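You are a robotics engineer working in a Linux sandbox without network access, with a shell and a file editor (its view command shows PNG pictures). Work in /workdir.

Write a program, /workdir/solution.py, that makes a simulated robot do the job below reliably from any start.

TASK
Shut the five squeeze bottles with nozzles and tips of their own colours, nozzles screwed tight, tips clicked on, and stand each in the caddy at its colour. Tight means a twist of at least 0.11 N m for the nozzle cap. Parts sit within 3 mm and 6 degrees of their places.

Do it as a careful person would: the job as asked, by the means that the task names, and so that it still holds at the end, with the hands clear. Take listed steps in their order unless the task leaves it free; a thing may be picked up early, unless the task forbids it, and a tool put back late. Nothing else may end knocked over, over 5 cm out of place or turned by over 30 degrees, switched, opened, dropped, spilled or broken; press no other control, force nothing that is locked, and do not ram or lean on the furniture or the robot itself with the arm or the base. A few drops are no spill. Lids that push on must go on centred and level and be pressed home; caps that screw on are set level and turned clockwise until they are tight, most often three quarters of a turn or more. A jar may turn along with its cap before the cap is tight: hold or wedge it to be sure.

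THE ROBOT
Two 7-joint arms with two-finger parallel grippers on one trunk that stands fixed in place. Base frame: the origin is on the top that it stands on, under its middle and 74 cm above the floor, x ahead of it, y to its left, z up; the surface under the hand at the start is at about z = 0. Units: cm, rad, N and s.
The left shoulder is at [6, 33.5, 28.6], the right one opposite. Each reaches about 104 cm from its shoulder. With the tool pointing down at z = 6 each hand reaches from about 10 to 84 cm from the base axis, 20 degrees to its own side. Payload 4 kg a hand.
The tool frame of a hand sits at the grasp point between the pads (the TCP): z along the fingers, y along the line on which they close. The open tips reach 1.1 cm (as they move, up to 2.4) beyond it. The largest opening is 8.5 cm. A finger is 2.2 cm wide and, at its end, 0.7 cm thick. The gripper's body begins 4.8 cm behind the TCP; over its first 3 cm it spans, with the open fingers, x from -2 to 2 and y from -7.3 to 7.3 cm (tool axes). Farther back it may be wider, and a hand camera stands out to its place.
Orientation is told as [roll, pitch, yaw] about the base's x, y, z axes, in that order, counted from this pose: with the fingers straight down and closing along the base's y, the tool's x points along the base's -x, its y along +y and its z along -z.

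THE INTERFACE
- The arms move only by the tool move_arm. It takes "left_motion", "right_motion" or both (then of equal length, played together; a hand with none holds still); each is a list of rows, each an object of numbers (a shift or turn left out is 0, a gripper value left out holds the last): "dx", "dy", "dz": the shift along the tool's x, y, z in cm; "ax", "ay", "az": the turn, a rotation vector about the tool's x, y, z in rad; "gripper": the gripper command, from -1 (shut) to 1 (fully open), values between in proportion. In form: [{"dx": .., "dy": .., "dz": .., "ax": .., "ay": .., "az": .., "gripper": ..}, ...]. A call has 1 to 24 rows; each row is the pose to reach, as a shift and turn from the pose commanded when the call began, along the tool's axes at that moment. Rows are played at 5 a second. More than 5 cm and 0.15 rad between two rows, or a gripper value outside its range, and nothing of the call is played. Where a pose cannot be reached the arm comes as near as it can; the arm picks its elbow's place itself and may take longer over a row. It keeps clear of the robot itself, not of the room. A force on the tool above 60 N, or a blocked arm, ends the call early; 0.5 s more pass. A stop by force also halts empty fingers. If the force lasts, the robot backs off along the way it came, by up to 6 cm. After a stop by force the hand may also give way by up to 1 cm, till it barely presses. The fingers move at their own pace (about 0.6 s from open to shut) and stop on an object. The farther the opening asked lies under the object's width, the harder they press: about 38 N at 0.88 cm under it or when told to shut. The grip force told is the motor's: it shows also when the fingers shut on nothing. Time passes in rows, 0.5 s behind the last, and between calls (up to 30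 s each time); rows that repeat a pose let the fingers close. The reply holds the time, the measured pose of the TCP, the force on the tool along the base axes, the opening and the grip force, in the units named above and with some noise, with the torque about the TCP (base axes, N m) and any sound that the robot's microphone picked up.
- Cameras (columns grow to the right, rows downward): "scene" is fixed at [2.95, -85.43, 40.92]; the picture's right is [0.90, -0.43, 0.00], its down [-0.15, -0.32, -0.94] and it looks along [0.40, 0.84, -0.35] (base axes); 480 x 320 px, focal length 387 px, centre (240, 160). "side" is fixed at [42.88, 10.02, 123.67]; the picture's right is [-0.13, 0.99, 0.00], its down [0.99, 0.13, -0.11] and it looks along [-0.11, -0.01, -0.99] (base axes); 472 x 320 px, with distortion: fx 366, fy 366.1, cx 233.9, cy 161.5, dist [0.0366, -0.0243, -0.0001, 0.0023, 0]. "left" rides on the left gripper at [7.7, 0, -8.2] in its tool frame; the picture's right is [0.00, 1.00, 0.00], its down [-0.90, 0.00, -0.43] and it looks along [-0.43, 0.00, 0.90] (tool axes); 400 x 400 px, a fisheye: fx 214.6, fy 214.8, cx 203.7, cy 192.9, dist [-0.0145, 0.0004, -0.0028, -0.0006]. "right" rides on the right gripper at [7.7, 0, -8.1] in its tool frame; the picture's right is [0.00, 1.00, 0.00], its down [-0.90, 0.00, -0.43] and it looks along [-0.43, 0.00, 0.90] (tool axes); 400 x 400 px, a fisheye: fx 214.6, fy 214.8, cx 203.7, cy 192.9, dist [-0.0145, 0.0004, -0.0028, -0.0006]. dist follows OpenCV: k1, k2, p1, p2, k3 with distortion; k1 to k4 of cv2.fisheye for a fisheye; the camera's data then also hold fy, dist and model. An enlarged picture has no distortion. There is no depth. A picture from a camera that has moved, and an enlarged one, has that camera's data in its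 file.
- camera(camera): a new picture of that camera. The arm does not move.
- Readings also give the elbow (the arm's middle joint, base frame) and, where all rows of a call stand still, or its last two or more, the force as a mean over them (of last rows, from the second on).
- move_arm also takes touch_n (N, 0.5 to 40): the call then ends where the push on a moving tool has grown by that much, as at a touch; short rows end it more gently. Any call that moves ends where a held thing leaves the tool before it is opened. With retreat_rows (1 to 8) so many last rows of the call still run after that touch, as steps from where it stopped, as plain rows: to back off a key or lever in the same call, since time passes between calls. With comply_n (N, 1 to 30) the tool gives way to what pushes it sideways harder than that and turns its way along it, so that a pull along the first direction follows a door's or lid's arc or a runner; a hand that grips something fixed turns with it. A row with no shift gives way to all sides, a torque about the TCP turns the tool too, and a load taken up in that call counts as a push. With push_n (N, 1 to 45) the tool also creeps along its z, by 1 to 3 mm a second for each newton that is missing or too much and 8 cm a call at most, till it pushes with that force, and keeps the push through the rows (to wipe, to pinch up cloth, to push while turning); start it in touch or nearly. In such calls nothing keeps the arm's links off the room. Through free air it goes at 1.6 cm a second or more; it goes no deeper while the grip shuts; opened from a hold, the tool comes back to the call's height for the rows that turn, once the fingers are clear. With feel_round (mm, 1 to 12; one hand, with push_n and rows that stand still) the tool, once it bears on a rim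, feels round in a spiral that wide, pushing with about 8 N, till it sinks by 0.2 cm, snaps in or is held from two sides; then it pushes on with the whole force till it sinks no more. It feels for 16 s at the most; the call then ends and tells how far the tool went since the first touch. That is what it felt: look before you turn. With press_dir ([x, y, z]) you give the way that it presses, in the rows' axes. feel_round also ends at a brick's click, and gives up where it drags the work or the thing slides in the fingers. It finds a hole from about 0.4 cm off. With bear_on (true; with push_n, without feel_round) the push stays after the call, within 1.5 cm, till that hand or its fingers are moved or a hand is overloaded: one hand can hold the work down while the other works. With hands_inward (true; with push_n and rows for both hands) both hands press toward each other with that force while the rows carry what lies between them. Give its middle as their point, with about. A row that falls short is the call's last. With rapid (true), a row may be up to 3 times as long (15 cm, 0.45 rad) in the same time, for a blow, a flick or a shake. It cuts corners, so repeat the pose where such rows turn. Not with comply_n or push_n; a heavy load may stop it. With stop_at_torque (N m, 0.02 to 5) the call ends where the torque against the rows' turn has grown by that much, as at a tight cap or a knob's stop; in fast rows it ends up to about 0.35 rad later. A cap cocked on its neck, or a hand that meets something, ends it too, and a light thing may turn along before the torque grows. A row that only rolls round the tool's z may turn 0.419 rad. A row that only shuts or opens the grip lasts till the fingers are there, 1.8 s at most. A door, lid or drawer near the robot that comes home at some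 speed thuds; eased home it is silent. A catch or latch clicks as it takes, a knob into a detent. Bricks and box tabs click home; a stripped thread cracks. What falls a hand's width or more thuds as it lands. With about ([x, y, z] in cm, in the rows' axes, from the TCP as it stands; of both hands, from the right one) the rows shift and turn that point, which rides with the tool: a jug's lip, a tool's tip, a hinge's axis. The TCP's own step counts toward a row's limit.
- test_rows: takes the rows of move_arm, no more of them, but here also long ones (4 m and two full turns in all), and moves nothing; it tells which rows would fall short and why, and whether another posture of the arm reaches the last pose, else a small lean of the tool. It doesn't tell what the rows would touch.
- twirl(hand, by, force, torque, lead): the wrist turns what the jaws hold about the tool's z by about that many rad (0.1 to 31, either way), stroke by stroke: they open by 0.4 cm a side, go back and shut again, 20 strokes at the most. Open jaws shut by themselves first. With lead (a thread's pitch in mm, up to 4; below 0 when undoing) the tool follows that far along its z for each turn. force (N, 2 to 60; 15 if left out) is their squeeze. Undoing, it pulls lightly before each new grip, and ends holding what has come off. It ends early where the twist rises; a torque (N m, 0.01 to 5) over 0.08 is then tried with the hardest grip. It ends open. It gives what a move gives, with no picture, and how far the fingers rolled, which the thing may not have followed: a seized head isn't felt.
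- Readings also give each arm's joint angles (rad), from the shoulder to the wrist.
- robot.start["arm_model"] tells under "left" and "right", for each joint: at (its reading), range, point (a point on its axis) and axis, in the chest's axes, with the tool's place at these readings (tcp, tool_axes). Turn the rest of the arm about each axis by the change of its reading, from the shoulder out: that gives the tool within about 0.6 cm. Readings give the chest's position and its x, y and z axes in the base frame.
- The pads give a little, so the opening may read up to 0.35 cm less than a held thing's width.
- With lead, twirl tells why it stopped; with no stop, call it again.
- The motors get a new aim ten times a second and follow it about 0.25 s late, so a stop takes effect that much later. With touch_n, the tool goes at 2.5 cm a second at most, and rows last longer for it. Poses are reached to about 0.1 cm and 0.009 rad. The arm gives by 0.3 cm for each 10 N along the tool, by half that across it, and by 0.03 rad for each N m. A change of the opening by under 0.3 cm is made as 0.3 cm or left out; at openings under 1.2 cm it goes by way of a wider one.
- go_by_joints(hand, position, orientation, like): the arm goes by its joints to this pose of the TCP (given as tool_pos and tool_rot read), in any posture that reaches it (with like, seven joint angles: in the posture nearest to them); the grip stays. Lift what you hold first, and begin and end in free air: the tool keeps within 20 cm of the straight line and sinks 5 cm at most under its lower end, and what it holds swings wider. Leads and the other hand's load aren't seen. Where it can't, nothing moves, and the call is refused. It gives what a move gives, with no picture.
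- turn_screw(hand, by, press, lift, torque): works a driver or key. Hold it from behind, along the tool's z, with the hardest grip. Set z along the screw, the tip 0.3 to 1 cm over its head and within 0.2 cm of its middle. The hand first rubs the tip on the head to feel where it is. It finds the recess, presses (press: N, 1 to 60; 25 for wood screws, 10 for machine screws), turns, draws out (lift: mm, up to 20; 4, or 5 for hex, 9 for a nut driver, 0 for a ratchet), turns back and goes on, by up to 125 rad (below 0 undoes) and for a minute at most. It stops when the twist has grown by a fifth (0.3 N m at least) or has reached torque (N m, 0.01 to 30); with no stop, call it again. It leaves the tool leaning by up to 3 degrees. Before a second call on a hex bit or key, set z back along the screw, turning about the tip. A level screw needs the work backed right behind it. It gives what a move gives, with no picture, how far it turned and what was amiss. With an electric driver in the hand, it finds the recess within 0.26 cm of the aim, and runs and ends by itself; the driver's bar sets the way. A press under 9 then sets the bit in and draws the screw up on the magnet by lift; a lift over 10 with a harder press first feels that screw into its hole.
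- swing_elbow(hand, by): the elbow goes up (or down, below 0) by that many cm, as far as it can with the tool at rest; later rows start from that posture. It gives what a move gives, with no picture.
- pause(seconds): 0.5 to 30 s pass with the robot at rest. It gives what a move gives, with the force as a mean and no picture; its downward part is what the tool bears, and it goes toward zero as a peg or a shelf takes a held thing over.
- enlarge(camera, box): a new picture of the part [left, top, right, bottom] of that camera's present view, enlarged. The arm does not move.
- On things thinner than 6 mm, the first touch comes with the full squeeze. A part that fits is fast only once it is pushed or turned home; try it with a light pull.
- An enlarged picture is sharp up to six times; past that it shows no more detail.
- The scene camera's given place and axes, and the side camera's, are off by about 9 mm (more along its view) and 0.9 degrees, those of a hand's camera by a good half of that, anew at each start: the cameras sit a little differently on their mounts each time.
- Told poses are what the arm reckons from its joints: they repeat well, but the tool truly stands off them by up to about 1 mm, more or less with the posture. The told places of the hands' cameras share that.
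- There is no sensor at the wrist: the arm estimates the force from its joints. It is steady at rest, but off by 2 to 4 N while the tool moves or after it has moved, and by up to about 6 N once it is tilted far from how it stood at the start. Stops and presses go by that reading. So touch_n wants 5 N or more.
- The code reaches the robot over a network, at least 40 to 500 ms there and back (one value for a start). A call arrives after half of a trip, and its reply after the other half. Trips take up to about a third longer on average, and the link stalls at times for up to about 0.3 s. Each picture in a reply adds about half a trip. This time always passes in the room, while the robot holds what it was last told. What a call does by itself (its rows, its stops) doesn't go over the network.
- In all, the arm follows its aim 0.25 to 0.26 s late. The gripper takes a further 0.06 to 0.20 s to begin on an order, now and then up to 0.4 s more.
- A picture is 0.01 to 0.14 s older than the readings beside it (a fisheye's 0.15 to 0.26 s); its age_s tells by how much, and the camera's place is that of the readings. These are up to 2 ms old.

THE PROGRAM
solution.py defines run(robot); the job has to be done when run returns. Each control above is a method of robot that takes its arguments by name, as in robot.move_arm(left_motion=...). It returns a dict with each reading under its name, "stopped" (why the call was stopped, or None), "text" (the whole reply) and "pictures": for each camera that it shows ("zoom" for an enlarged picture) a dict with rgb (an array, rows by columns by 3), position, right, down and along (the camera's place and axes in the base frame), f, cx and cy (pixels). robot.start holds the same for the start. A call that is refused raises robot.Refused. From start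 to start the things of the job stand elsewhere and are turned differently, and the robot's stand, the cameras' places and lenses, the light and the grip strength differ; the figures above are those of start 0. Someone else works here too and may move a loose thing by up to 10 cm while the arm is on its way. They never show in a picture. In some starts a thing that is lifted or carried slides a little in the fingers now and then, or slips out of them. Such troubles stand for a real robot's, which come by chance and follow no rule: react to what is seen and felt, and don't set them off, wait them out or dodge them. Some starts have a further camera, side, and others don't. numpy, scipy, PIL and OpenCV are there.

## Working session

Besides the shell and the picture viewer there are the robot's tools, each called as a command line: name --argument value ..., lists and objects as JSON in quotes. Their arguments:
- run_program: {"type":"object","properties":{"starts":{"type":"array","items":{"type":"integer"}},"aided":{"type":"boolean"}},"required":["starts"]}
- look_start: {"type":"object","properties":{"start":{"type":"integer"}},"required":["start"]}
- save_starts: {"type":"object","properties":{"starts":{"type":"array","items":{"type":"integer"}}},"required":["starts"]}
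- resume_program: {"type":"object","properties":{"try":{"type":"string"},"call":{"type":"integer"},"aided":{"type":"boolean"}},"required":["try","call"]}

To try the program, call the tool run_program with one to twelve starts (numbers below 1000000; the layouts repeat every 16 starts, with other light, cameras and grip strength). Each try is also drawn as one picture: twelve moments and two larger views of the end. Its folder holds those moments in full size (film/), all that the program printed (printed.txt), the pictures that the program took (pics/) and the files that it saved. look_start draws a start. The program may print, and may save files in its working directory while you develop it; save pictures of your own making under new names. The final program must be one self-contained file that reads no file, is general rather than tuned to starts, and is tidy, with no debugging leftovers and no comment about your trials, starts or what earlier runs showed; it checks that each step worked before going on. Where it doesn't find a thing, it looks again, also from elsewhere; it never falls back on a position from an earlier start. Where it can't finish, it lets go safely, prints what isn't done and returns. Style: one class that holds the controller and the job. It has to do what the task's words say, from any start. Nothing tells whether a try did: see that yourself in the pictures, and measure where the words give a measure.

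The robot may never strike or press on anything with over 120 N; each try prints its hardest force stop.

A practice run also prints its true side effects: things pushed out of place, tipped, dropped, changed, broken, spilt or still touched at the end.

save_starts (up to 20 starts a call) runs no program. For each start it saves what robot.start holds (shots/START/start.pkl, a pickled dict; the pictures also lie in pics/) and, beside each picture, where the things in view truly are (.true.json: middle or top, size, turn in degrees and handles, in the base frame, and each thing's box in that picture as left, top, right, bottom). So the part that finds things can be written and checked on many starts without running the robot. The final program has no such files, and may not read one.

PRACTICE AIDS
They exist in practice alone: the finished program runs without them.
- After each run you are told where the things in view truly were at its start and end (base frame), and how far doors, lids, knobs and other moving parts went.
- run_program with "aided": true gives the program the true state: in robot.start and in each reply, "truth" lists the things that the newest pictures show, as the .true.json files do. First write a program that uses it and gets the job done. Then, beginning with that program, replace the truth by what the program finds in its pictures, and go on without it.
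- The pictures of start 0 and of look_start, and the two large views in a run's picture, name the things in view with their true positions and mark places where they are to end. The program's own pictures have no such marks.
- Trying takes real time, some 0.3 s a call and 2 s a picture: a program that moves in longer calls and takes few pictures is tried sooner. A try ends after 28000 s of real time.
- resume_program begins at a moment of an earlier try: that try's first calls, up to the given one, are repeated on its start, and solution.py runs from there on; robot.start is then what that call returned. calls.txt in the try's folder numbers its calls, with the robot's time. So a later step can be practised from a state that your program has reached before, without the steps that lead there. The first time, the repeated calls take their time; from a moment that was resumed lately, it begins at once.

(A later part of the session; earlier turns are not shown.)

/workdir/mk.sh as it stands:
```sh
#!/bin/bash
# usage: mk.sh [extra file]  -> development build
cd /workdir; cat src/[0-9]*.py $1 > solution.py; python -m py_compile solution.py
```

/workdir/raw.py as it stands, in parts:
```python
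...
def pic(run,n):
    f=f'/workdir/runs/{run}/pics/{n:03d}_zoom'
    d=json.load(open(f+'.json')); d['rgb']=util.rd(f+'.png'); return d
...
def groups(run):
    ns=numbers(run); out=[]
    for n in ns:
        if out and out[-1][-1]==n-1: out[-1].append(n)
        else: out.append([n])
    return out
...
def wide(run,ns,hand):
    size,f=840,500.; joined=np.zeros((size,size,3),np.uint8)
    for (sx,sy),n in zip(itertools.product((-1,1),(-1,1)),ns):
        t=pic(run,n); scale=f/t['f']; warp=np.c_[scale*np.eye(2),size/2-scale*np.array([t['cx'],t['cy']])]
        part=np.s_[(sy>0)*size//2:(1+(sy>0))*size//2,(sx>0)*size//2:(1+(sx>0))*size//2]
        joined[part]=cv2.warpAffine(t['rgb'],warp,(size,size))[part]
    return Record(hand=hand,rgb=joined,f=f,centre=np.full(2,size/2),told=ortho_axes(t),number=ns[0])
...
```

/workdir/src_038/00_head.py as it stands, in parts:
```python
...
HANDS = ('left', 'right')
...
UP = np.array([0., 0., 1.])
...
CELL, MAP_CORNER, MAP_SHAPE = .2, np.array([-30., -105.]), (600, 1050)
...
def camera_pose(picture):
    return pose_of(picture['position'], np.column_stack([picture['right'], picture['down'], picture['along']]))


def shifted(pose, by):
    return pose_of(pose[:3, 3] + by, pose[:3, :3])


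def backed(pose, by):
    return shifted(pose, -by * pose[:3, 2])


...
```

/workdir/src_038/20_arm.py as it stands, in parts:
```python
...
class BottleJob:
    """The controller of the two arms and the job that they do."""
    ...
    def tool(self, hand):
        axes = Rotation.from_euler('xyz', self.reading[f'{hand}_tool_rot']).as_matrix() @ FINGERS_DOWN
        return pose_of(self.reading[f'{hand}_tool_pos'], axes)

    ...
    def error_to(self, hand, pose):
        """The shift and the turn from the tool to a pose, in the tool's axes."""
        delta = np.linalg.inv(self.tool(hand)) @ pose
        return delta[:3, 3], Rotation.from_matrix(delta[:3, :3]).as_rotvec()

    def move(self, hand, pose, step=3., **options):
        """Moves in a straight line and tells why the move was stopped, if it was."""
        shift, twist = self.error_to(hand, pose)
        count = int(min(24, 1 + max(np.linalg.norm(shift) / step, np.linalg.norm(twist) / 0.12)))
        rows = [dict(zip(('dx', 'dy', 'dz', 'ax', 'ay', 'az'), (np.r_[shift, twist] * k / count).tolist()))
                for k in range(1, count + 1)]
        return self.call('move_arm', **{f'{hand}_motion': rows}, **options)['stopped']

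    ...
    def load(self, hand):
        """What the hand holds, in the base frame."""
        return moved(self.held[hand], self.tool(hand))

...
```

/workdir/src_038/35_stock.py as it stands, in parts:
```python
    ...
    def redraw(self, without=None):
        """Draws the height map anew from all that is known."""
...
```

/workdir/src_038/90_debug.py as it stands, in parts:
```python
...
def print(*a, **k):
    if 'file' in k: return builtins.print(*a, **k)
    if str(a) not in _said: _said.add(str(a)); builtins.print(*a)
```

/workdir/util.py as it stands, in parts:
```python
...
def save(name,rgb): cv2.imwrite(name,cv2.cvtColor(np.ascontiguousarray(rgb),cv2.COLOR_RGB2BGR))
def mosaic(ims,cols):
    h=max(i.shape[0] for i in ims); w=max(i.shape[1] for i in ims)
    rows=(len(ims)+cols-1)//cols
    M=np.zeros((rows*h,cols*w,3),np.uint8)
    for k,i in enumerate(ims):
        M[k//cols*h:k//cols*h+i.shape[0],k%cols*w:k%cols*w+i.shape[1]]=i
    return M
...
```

```bash
cd /workdir; cat > pv.py <<'EOF'
from raw import *
run=sys.argv[1]; lo,hi=int(sys.argv[2]),int(sys.argv[3]); size=int(sys.argv[4]) if len(sys.argv)>4 else 250
ims=[]
for g in groups(run):
    if lo<=g[0]<=hi:
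        if len(g)==4: v=wide(run,g,'right'); items=[(g[0],v.rgb,v.told)]
        else: items=[(n,pic(run,n)['rgb'],camera_pose(pic(run,n))) for n in g]
        for n,im,P in items:
            im=cv2.resize(im,(size,size),interpolation=cv2.INTER_AREA); cv2.putText(im,f'{n} {np.round(P[:3,3]).astype(int)}',(3,14),0,.5,(255,0,0),2); ims.append(im)
            if len(sys.argv)>5: print(n,P[:3,3],P[:3,2],P[:3,1])
save('v/a.png',mosaic(ims,2000//size))
EOF
ls runs/038_start2005/pics | tail -2; python pv.py 038_start2005 800 1160
```

```text
995_zoom.json
995_zoom.png
```

View /workdir/v/a.png

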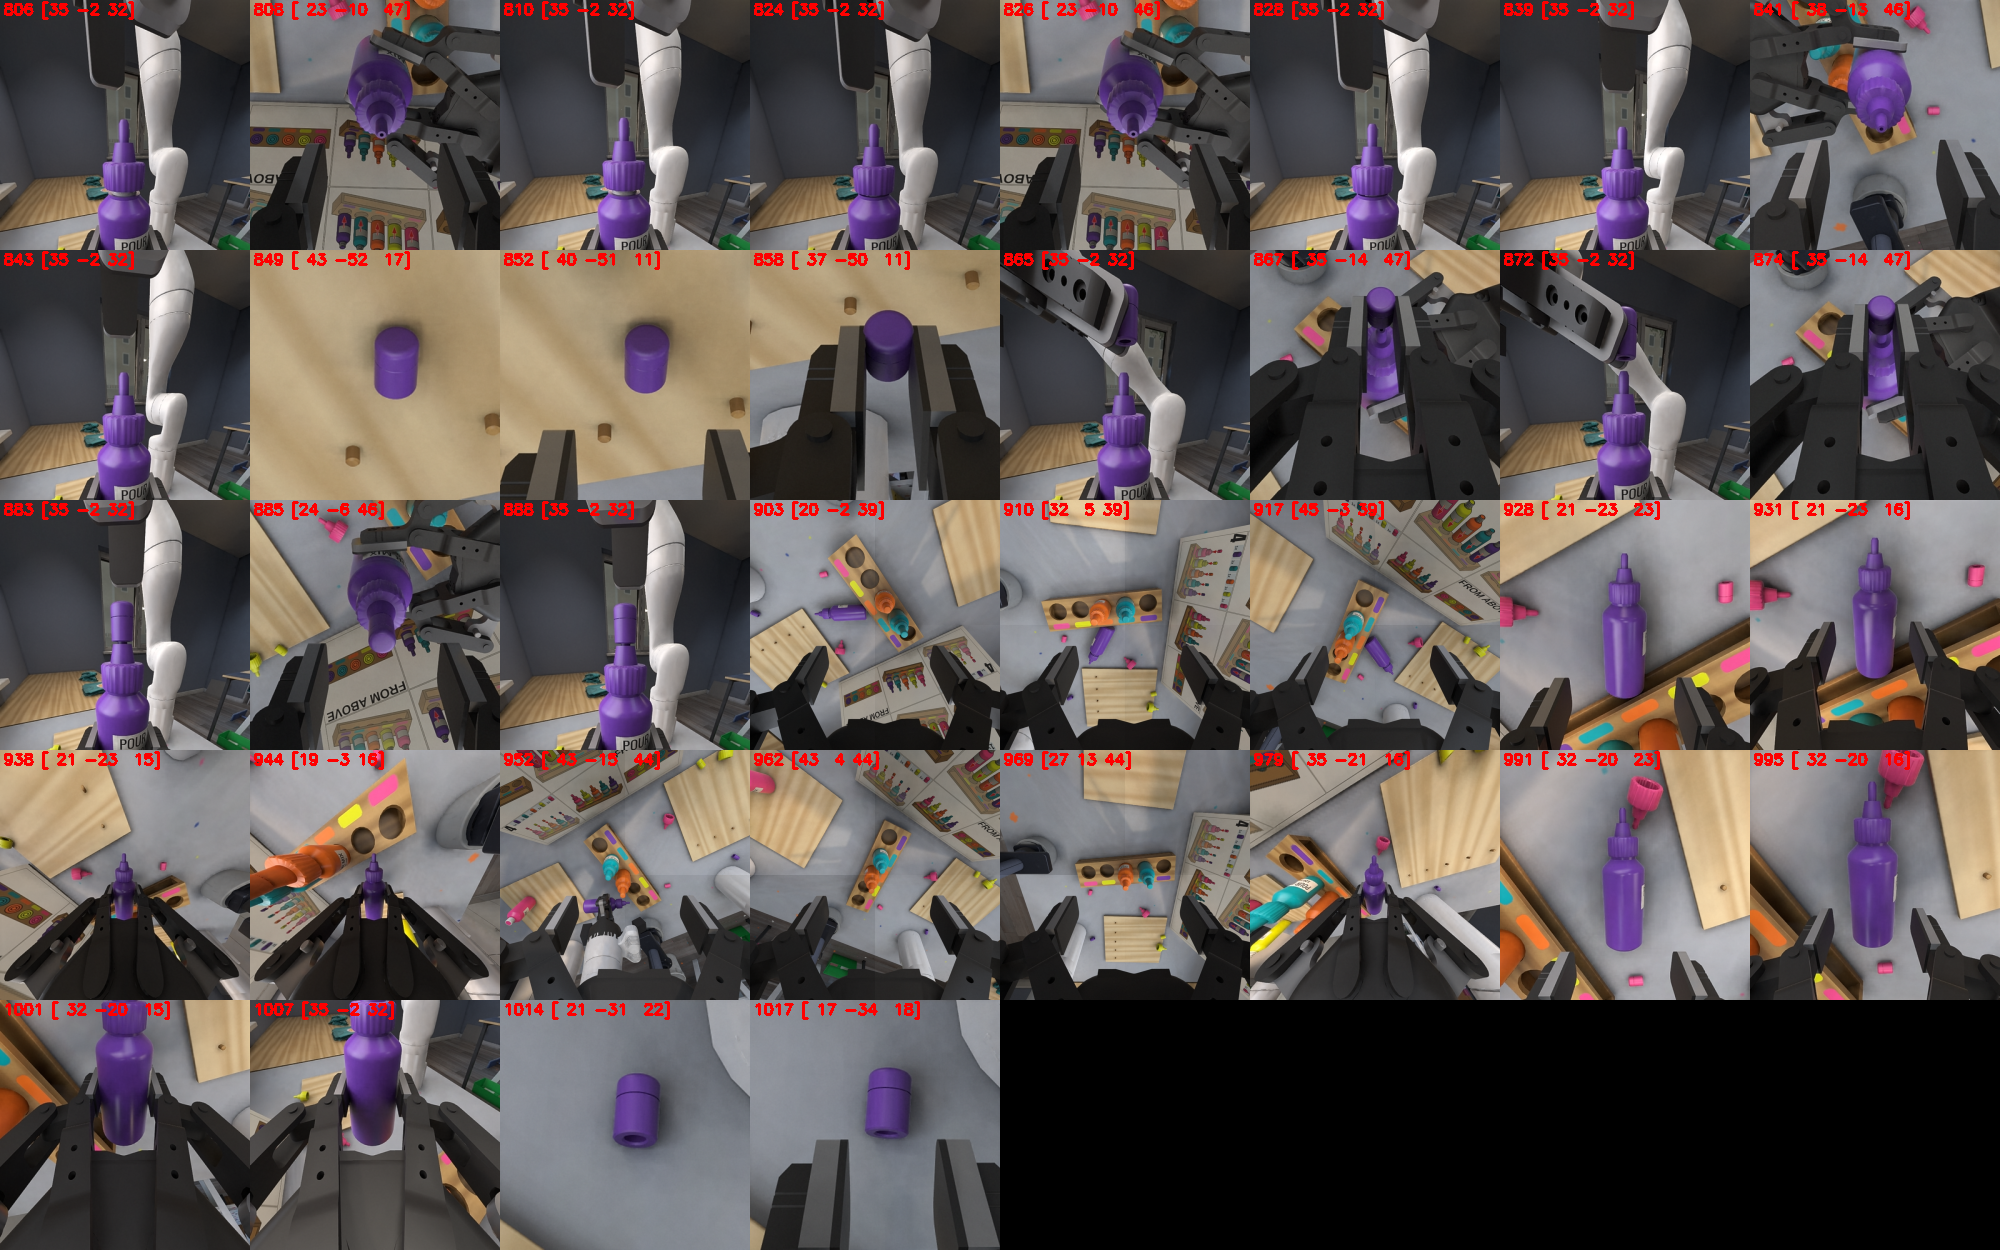

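```bash
cd /workdir; sed -n 944,960p runs/038_start2005/calls.txt; python pv.py 038_start2005 1010 1020 250 1; python pv.py 038_start2005 1160 2000 250 1 | grep -nE '^(19[0-9][0-9]) ' | tail; cat > m_stuck.py <<'EOF'
def probe(job):
    r = job.robot; s = r.start
    def tell(tag, x):
        log(tag, 'pos', np.array(x['right_tool_pos']), 'rot', np.array(x['right_tool_rot']), 'q', np.array(x['right_joint angles']), 'elbow', x['right_elbow'], x.get('stopped'))
        log('    ', [l for l in x.get('text', '').split('\n') if not l.startswith(('left_', 'right_', 'chest', 'clock'))])
    tell('start', s)
    job.furniture = np.zeros(MAP_SHAPE); job.redraw()
    log(job.tool('right'))
    P = job.tool('right')
    for name, pose in (('up5', shifted(P, 5 * UP)), ('up10', shifted(P, 10 * UP)), ('back7', backed(P, 7)), ('back12', backed(P, 12)), ('fwd4', backed(P, -4)), ('x', shifted(P, [8, 0, 0]))):
        sh, tw = job.error_to('right', pose)
        rows = [dict(zip(('dx', 'dy', 'dz', 'ax', 'ay', 'az'), (np.r_[sh, tw] * k / 4).tolist())) for k in range(1, 5)]
        log(name, r.test_rows(right_motion=rows)['text'])
    for name, pose in (('up5', shifted(P, 5 * UP)), ('back7', backed(P, 7)), ('back12', backed(P, 12))):
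        job.move('right', pose); tell(name, job.reading)
    P = job.tool('right')
    for name, pose in (('up5', shifted(P, 5 * UP)), ('up10', shifted(P, 10 * UP)), ('x', shifted(P, [8, 0, 0]))):
        job.move('right', pose); tell(name, job.reading)
def run(robot):
    import copy
    s0 = pickle.load(open('/workdir/shots/2005/start.pkl', 'rb')) if os.path.exists('/workdir/shots/2005/start.pkl') else None
    log(list(robot.start), s0 is None)
    job = BottleJob.__new__(BottleJob); job.robot = robot; job.reading = robot.start; job.held = dict.fromkeys(HANDS); job.snapped = False; job.last_moment = 0
    job.redraw = lambda: 0
    probe(job)
EOF
./mk.sh m_stuck.py
```

```text
944 1584.8 s pause
945 1585.0 s enlarge
946 1587.5 s move_arm
947 1590.7 s go_by_joints
948 1591.7 s move_arm
949 1598.2 s go_by_joints
950 1599.2 s move_arm
951 1600.5 s pause
952 1600.8 s enlarge
953 1602.4 s move_arm
954 1603.7 s pause
955 1604.0 s enlarge
956 1605.4 s move_arm
957 1609.0 s move_arm
958 1610.4 s move_arm
959 1611.4 s move_arm
960 1612.3 s move_arm
1014 [ 21.38 -31.04  22.29] [-0.28 -0.18 -0.94] [ 0.78  0.52 -0.34]
1017 [ 17.09 -33.76  17.52] [-0.27 -0.19 -0.94] [ 0.79  0.52 -0.33]
125:1904 [37.6   4.3  32.54] [-0.38 -0.82 -0.43] [ 0.18  0.39 -0.9 ]
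126:1906 [24.54 -6.19 40.58] [ 0.36 -0.21 -0.91] [ 0.78 -0.45  0.42]
127:1912 [36.21  1.48 32.51] [-0.38 -0.82 -0.43] [ 0.18  0.39 -0.9 ]
128:1914 [24.54 -6.19 40.58] [ 0.36 -0.21 -0.91] [ 0.78 -0.45  0.42]
129:1921 [34.44 -2.07 32.45] [-0.38 -0.82 -0.43] [ 0.19  0.39 -0.9 ]
130:1923 [24.44 -6.6  48.48] [ 0.38 -0.2  -0.91] [ 0.78 -0.46  0.42]
131:1925 [34.44 -2.07 32.45] [-0.38 -0.82 -0.43] [ 0.19  0.39 -0.9 ]
132:1933 [ 19.55 -48.09  20.36] [-0.24  0.43 -0.87] [ 0.43 -0.76 -0.49]
133:1936 [ 16.71 -43.08  16.43] [-0.24  0.43 -0.87] [ 0.43 -0.76 -0.49]
```

resume_program --try "038_start2005" --call 956

```text
start 2005: the program ran to its end; ended at 1629 s after 12 calls; force stops 0; side effects: none; picture: runs/045_start2005/film.png
truly, at the start (base frame, cm): bottle caddy middle [26.6, -5.1, 2.1], turned 5.0 degrees; squeeze bottle middle [33.2, 30.2, 6.4], turned -76.0 degrees; squeeze bottle middle [18.7, 34.3, 6.4], turned 112.0 degrees; squeeze bottle middle [31.9, 22.7, 6.4], turned -101.0 degrees; squeeze bottle middle [30.6, 7.1, 5.5], turned -56.0 degrees; squeeze bottle middle [22.8, 27.0, 6.4], turned -111.0 degrees; nozzle cap middle [28.6, -15.9, 1.4], turned -153.0 degrees; tip cap middle [14.2, -14.2, 0.7], turned 72.0 degrees; nozzle cap middle [41.6, -39.5, 2.3], turned -22.0 degrees; tip cap middle [41.3, -34.0, 1.6], turned 18.0 degrees; nozzle cap middle [28.1, -40.3, 2.3], turned 104.0 degrees; tip cap middle [18.7, -43.9, 1.6], turned 90.0 degrees; nozzle cap middle [36.2, -30.8, 2.3], turned -36.0 degrees; tip cap middle [19.6, -33.7, 1.6], turned 96.0 degrees; nozzle cap middle [38.8, -52.6, 1.4], turned -160.0 degrees; tip cap middle [26.6, -45.5, 1.6], turned -23.0 degrees
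truly, at the end (base frame, cm): bottle caddy middle [26.6, -5.1, 2.1], turned 5.0 degrees; squeeze bottle middle [33.2, 30.2, 6.4], turned -76.0 degrees; squeeze bottle middle [18.7, 34.3, 6.4], turned 112.0 degrees; squeeze bottle middle [26.5, -4.1, 6.5], turned -139.0 degrees; squeeze bottle middle [32.1, -3.6, 6.5], turned 57.0 degrees; squeeze bottle middle [22.9, -15.6, 2.1], turned -22.0 degrees; nozzle cap middle [19.4, -15.1, 1.4], turned -24.0 degrees; tip cap middle [14.2, -14.2, 0.7], turned 72.0 degrees; nozzle cap middle [41.5, -39.8, 2.3], turned -109.0 degrees; tip cap middle [41.4, -34.3, 1.5], turned -73.0 degrees; nozzle cap middle [26.5, -4.1, 12.7], turned 97.0 degrees; tip cap middle [26.5, -4.1, 14.4], turned -71.0 degrees; nozzle cap middle [32.1, -3.6, 12.7], turned 38.0 degrees; tip cap middle [32.1, -3.6, 14.4], turned 6.0 degrees; nozzle cap middle [20.5, -21.3, 2.1], turned 158.0 degrees; tip cap middle [34.9, -38.4, 1.5], turned 5.0 degrees
```

```bash
cd /workdir; cut -c1-700 runs/045_start2005/log.txt; ls runs | tail -8
```

```text
['stopped', 'text', 'clock', 'left_tool_pos', 'left_tool_rot', 'left_force', 'left_moment', 'left_gripper_width', 'left_grasp_force', 'left_joint angles', 'left_elbow', 'right_tool_pos', 'right_tool_rot', 'right_force', 'right_moment', 'right_gripper_width', 'right_grasp_force', 'right_joint angles', 'right_elbow', "right joints allow a turn about the tool's z of", 'chest position', 'chest axes', 'pictures', 'arm_model'] False
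start pos [ 16.07 -34.73   5.44] rot [-0.    0.79  0.51] q [ 0.61  0.81  0.42  2.34 -0.09  0.81 -2.72] elbow [31.41, -15.99, 57.5] None
     ["right joints allow a turn about the tool's z of: [2.094, -6.283]"]
[[ -0.61  -0.49  -0.62  16.07]
 [ -0.35   0.87  -0.35 -34.73]
 [  0.71  -0.    -0.71   5.44]
 [  0.     0.     0.     1.  ]]
up5 every row is in reach
up10 every row is in reach
back7 every row is in reach
back12 every row is in reach
fwd4 every row is in reach
x every row is in reach
up5 pos [ 16.12 -34.73  10.44] rot [-0.    0.78  0.52] q [ 0.66  0.64  0.49  2.34 -0.03  0.96 -2.74] elbow [26.5, -17.9, 62.11] None
     ["right joints allow a turn about the tool's z of: [1.92, -6.283]"]
back7 pos [ 20.34 -32.27  10.39] rot [0.   0.79 0.52] q [ 0.66  0.69  0.45  2.18 -0.05  1.09 -2.77] elbow [27.7, -17.01, 60.91] None
     ["right joints allow a turn about the tool's z of: [1.92, -6.283]"]
back12 pos [ 23.45 -30.51  13.89] rot [-0.01  0.79  0.51] q [ 0.68  0.63  0.47  2.05 -0.04  1.27 -2.79] elbow [25.89, -17.7, 62.38] None
     ["right joints allow a turn about the tool's z of: [1.745, -6.283]"]
up5 pos [ 23.48 -30.56  18.86] rot [-0.01  0.78  0.51] q [ 0.71  0.52  0.5   2.02  0.    1.42 -2.8 ] elbow [22.42, -19.8, 65.01] None
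     ["right joints allow a turn about the tool's z of: [1.92, -6.283]"]
up10 pos [ 23.5  -30.49  23.9 ] rot [-0.01  0.78  0.51] q [ 0.73  0.42  0.52  1.95  0.04  1.57 -2.81] elbow [19.29, -21.79, 66.89] None
     ["right joints allow a turn about the tool's z of: [1.92, -6.283]"]
x pos [ 31.36 -30.52  13.87] rot [-0.01  0.79  0.51] q [ 0.59  0.74  0.47  1.79 -0.03  1.41 -2.73] elbow [29.99, -17.49, 59.49] None
     ["right joints allow a turn about the tool's z of: [1.571, -6.283]"]
038_start2005
038_start2006
038_start2007
038_start2008
038_start2009
038_start2010
038_start2011
045_start2005
```

```bash
cd /workdir; python pv.py 038_start2005 2230 2660 250
```

```text
(no output)
```

View /workdir/v/a.png

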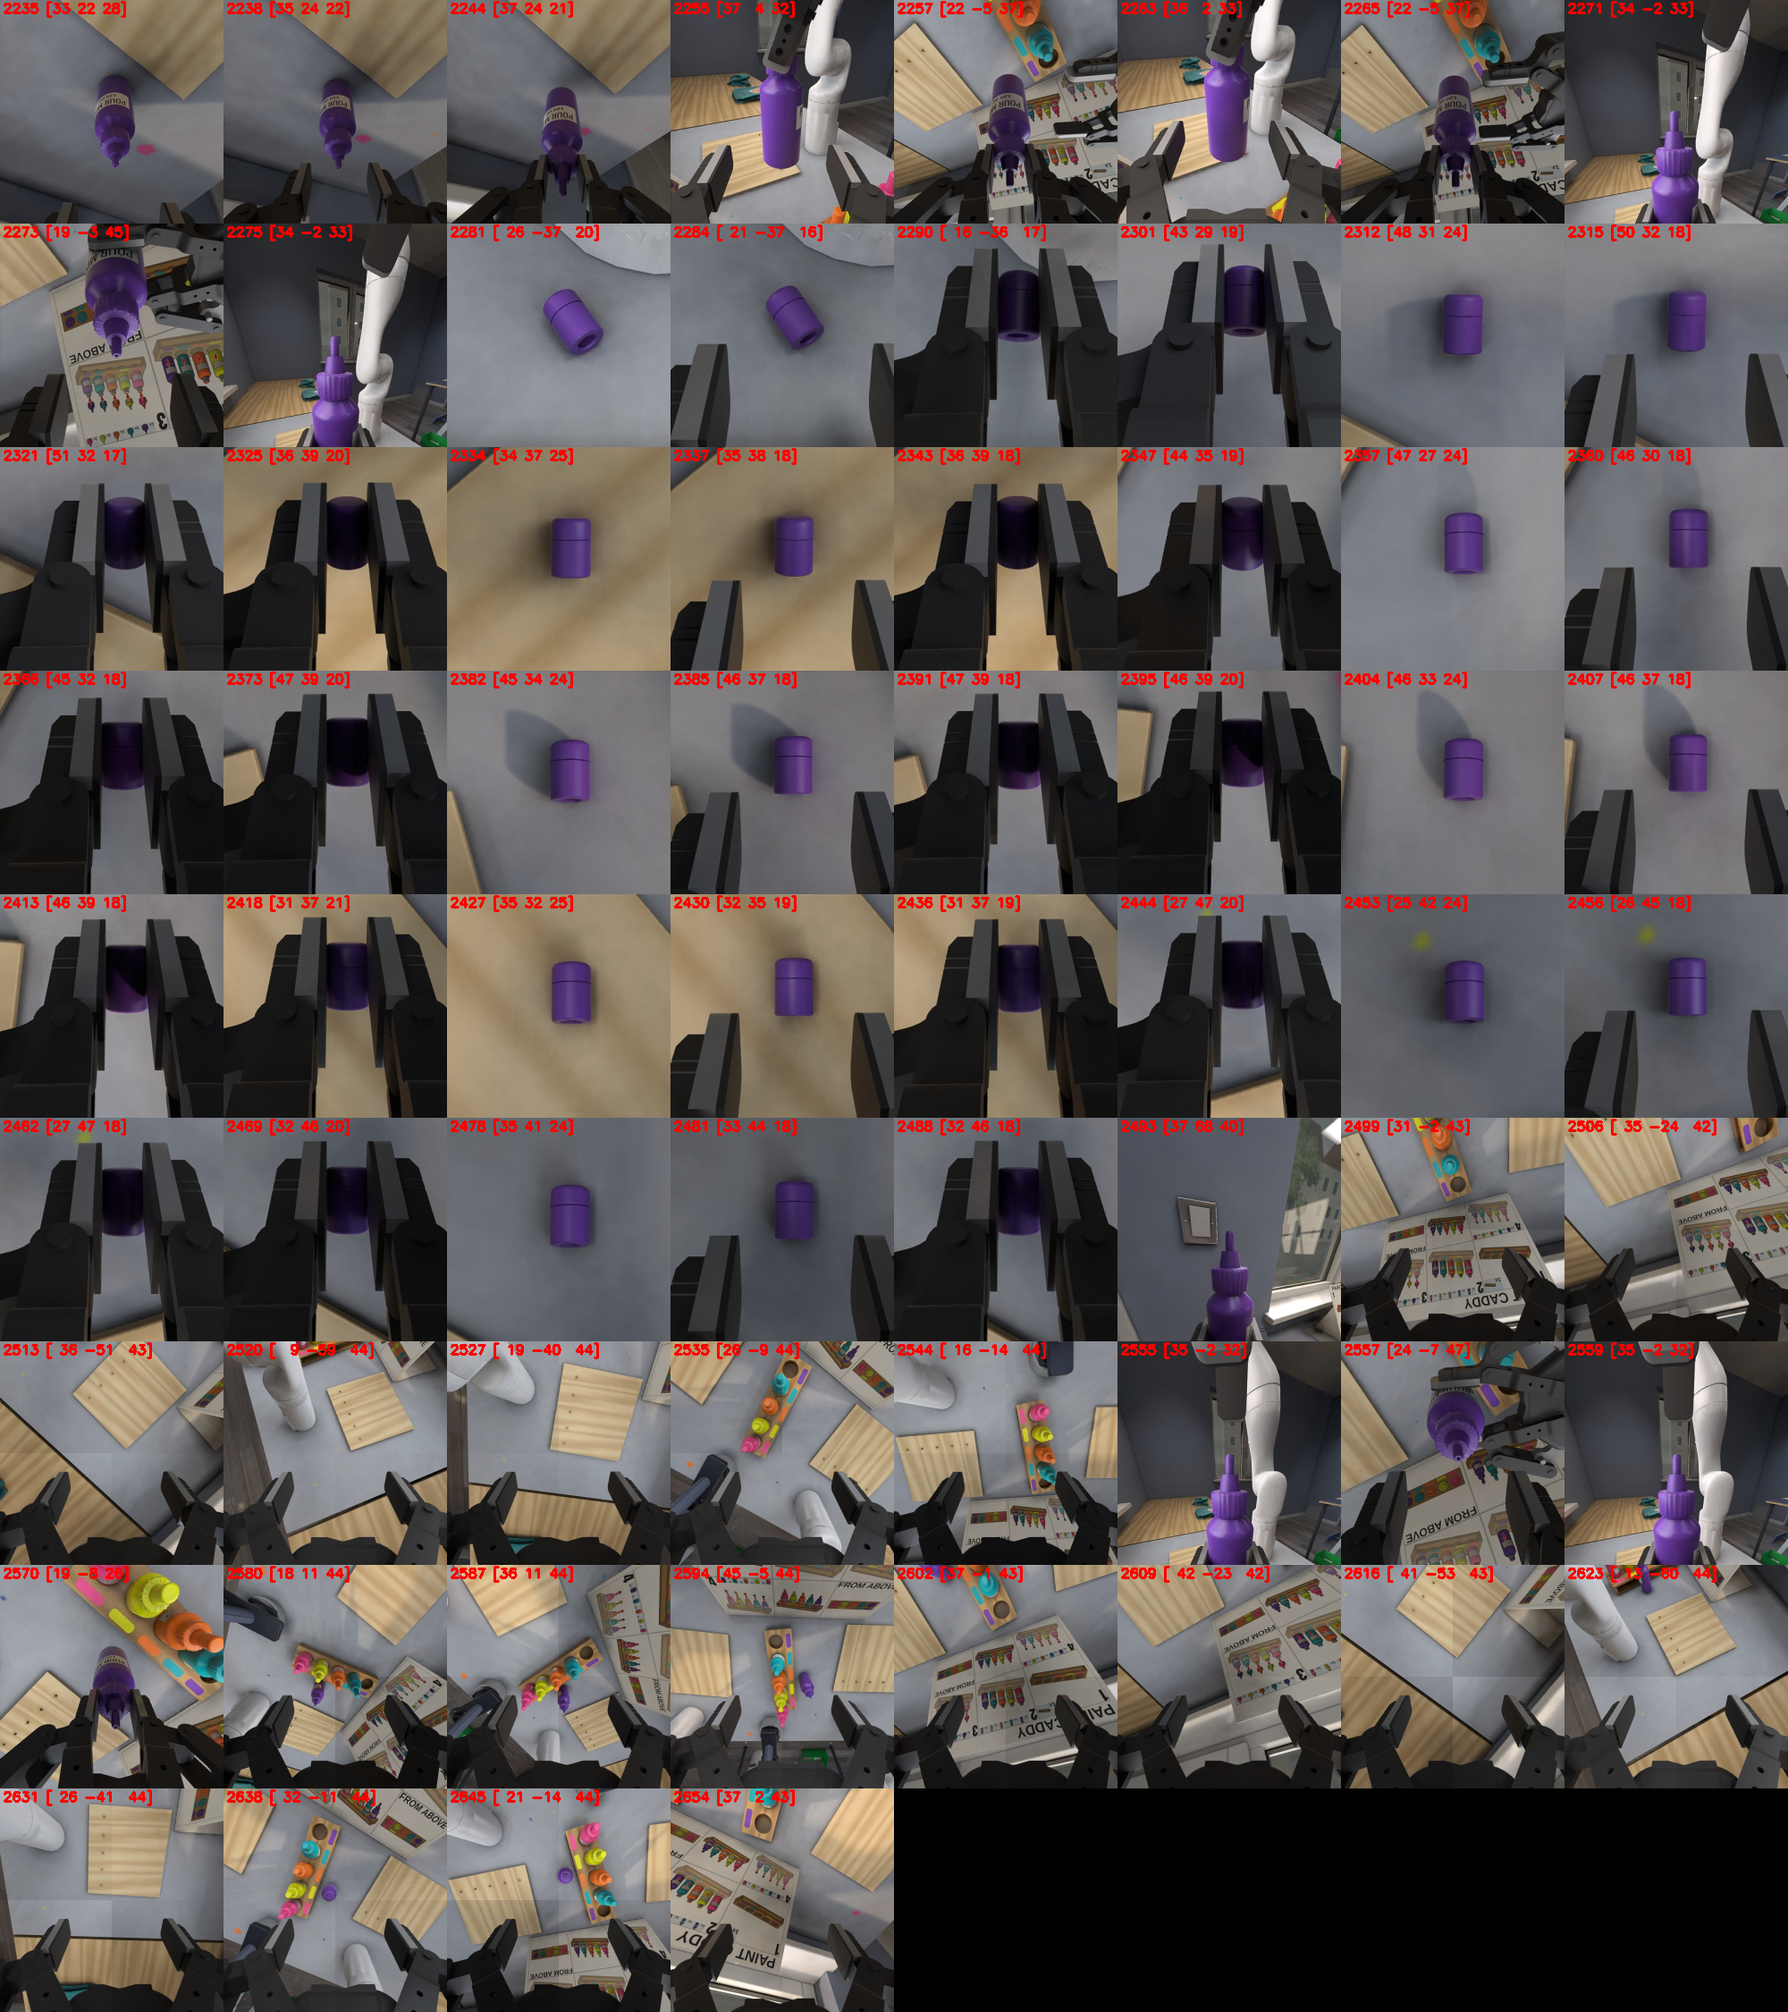

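```bash
cd /workdir; python - <<'EOF'
L=[l.split() for l in open('runs/038_start2000/calls.txt')]
m={'move_arm':'m','go_by_joints':'J','pause':'','enlarge':'E'}
out=''
for k,l in enumerate(L):
    if k%100==0: out+=f'\n{l[0]} {l[1]}s '
    out+=m.get(l[3],l[3])
print(out)
EOF
python pv.py 038_start2000 270 480 200
```

```text
1 1.1s mJmEEEEJmEEEEJmEEEEJmEEEEJJmEEEEJmEEEEJmEEEEmJmEEEEJmEEEEJmEEEEJmEEEEJJmEEEEJmEEEEJmEE
101 122.2s EEmmJJJJmEmEmmmmEJmmJJJJmEmJmEmEmmmmEJmmEEmEEmmmmJmmmEEEmmmmmmJmmmEEEmmmmmmJmmmEE
201 357.3s EmmmmmmmEEEmmJmJmEmEmmmmEmJmJmmEEmmEEmmmmJmmmEEEmmmmmJmJmEmmmmmmmEmEmmmmmmmEmEmmm
301 522.2s mEmJmEEmmEEmmmmmJJJJmEmmmmmJmEmEmmmmEJmJmmEEmEEmmmmmmmEEmJmJJmEmEmmmmEmJJmJmmEEm
401 663.1s EEmmmmJmmmEEEmmmmmmmmJmmmEEEmmmmmmJmmmEEEmmmmmmmEEEmmJmEmEmmmmmmEmJJmmEEmEEmmE
501 861.4s EmmmmEEmmEEmmEEmmJmJJmEmmmmmmmEmEmmmmEJJmJmmEEmEEmEEmmEEmmEEmmEEmmmmEEmmJmJ
601 1014.9s JmEmmmmmmmEmEmmmmEJJmJmmEEmmmEEmmEEmmmmEEmmEEmmEEmmJmJJmEmmmmmmmEmEmmmmEJJmJmmE
701 1164.5s EmmEEmmmJmmmEEEmmmmmmmJmJmEmmmmmmmEmEmmmmmmmmmEmEmmmmEJmEEmmmmEEmmmmmmmmJmJmEmEmmm
801 1313.6s mEJmJmmEEmmmEEmmmmEEmJmJmEmEmmmmEJJmJmmEEmmmEEmmmmJmmmEEEmmmmmmJmmmEEEmmmmmmmmJm
901 1495.5s mmEEEmmmmmmmEEEmmJmEmEmmmmEJJmmEEmmmmEEmmmJmmmEEEmmmmmmmJmJmEmmmmmmmEmEmmmmmmmmmm
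1001 1650.6s mmEmEmmmmmmmEmJmEEmmmmEEmmmmmmJmJmEmEmmmmEmJJmJmmEEmmmEEmmmmEEmJmJmEmEmmmmEmJJmJm
1101 1795.7s mEEmmmmEEmmmJmmmEEEmmmmmmJmmmEEEmmmmmmmJmmmEEEmmmmmmmEEEmmJmEmEmmmmmmEmJJmmEEmm
1201 1971.7s mmEEmmmEEmmmmJmmmEEEmmmmmmJmJmEmmmmmmmEmEmmmmmmmmEmEmmmmEmJmEEmmmmEEmmmmmmmJmEmEm
1301 2119.1s mmmEJmmJmEmmmmmmJJmJmEmEmmmmEJmmJJJJJJmmEEmEEmmmmEEmJmJmEmEmmmmEJJmJmmEEmmmmEEmmmJ
1401 2274.1s mmmEEEmmmmmmJmmmEEEmmmmmmJmmmEEEmmmmmmmEEEmmJmJmEmEmmmmEmJJmEmmmmmmJmEmEmmmmEJJmJ
1501 2463.3s mmEEmmEEmmmmJmmmEEEmmmmmJmJmEmmmmmmmEmEmmmmmmmmmEmEmmmmmEJmmJJmEEmEEmmmmmmmmJJmJmE
1601 2621.5s EEEJmEEEEJmEEEEJmJm
```

View /workdir/v/a.png

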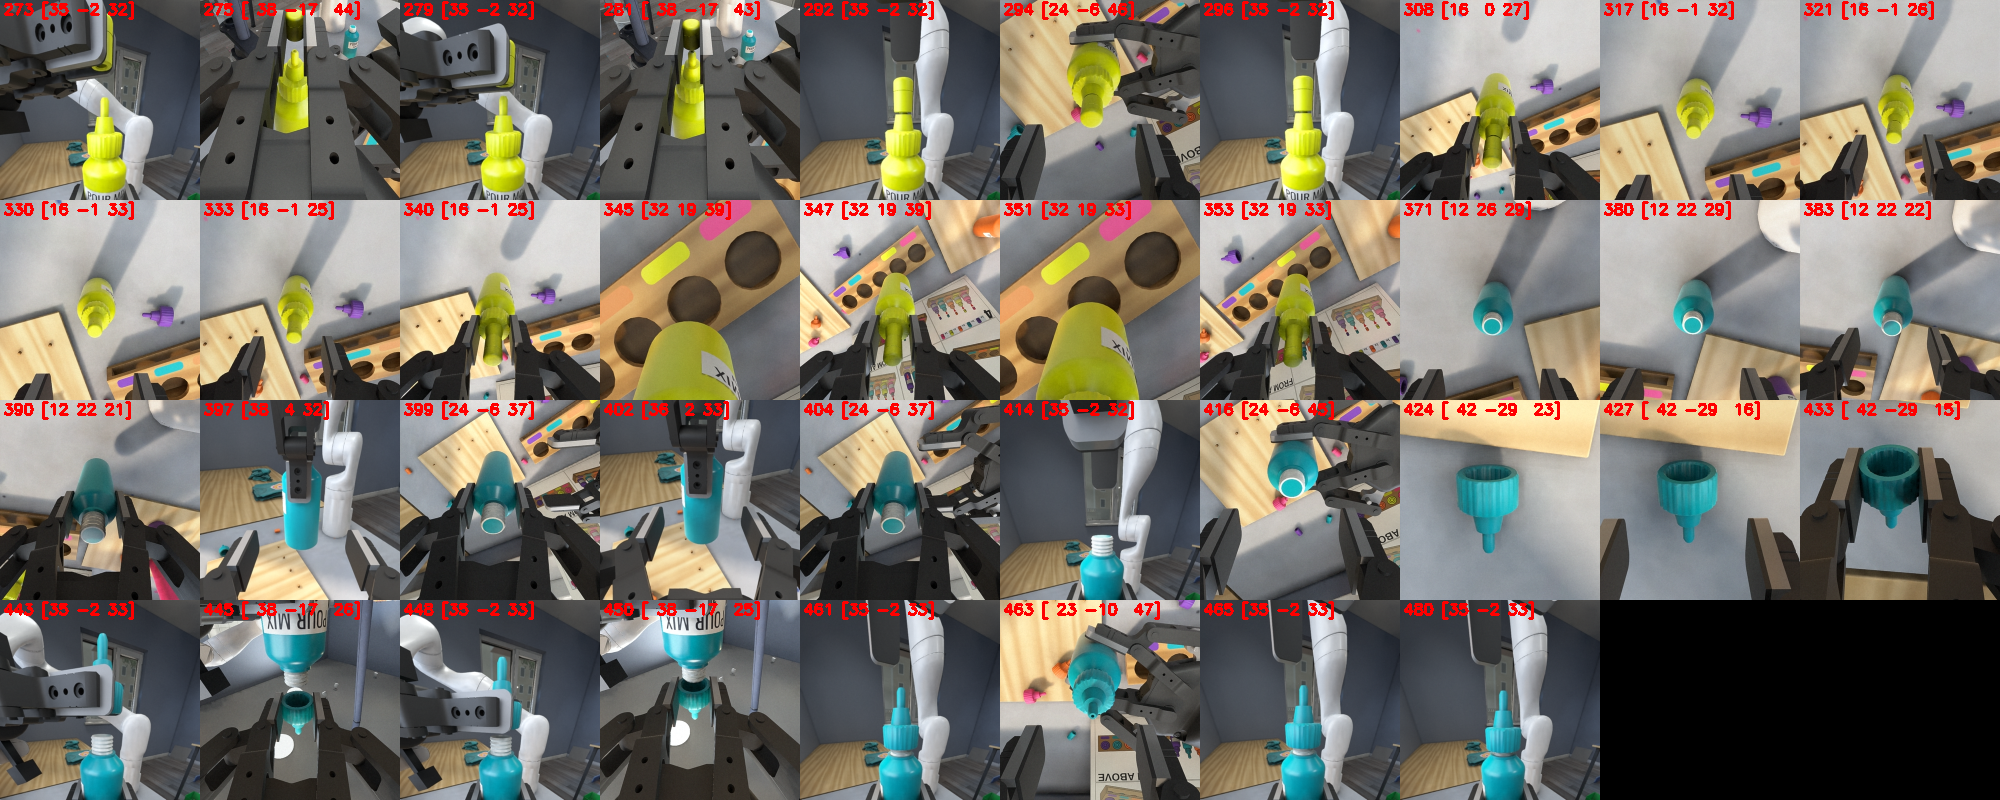

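```bash
cd /workdir; python pv.py 038_start2000 512 770 250
```

```text
(no output)
```

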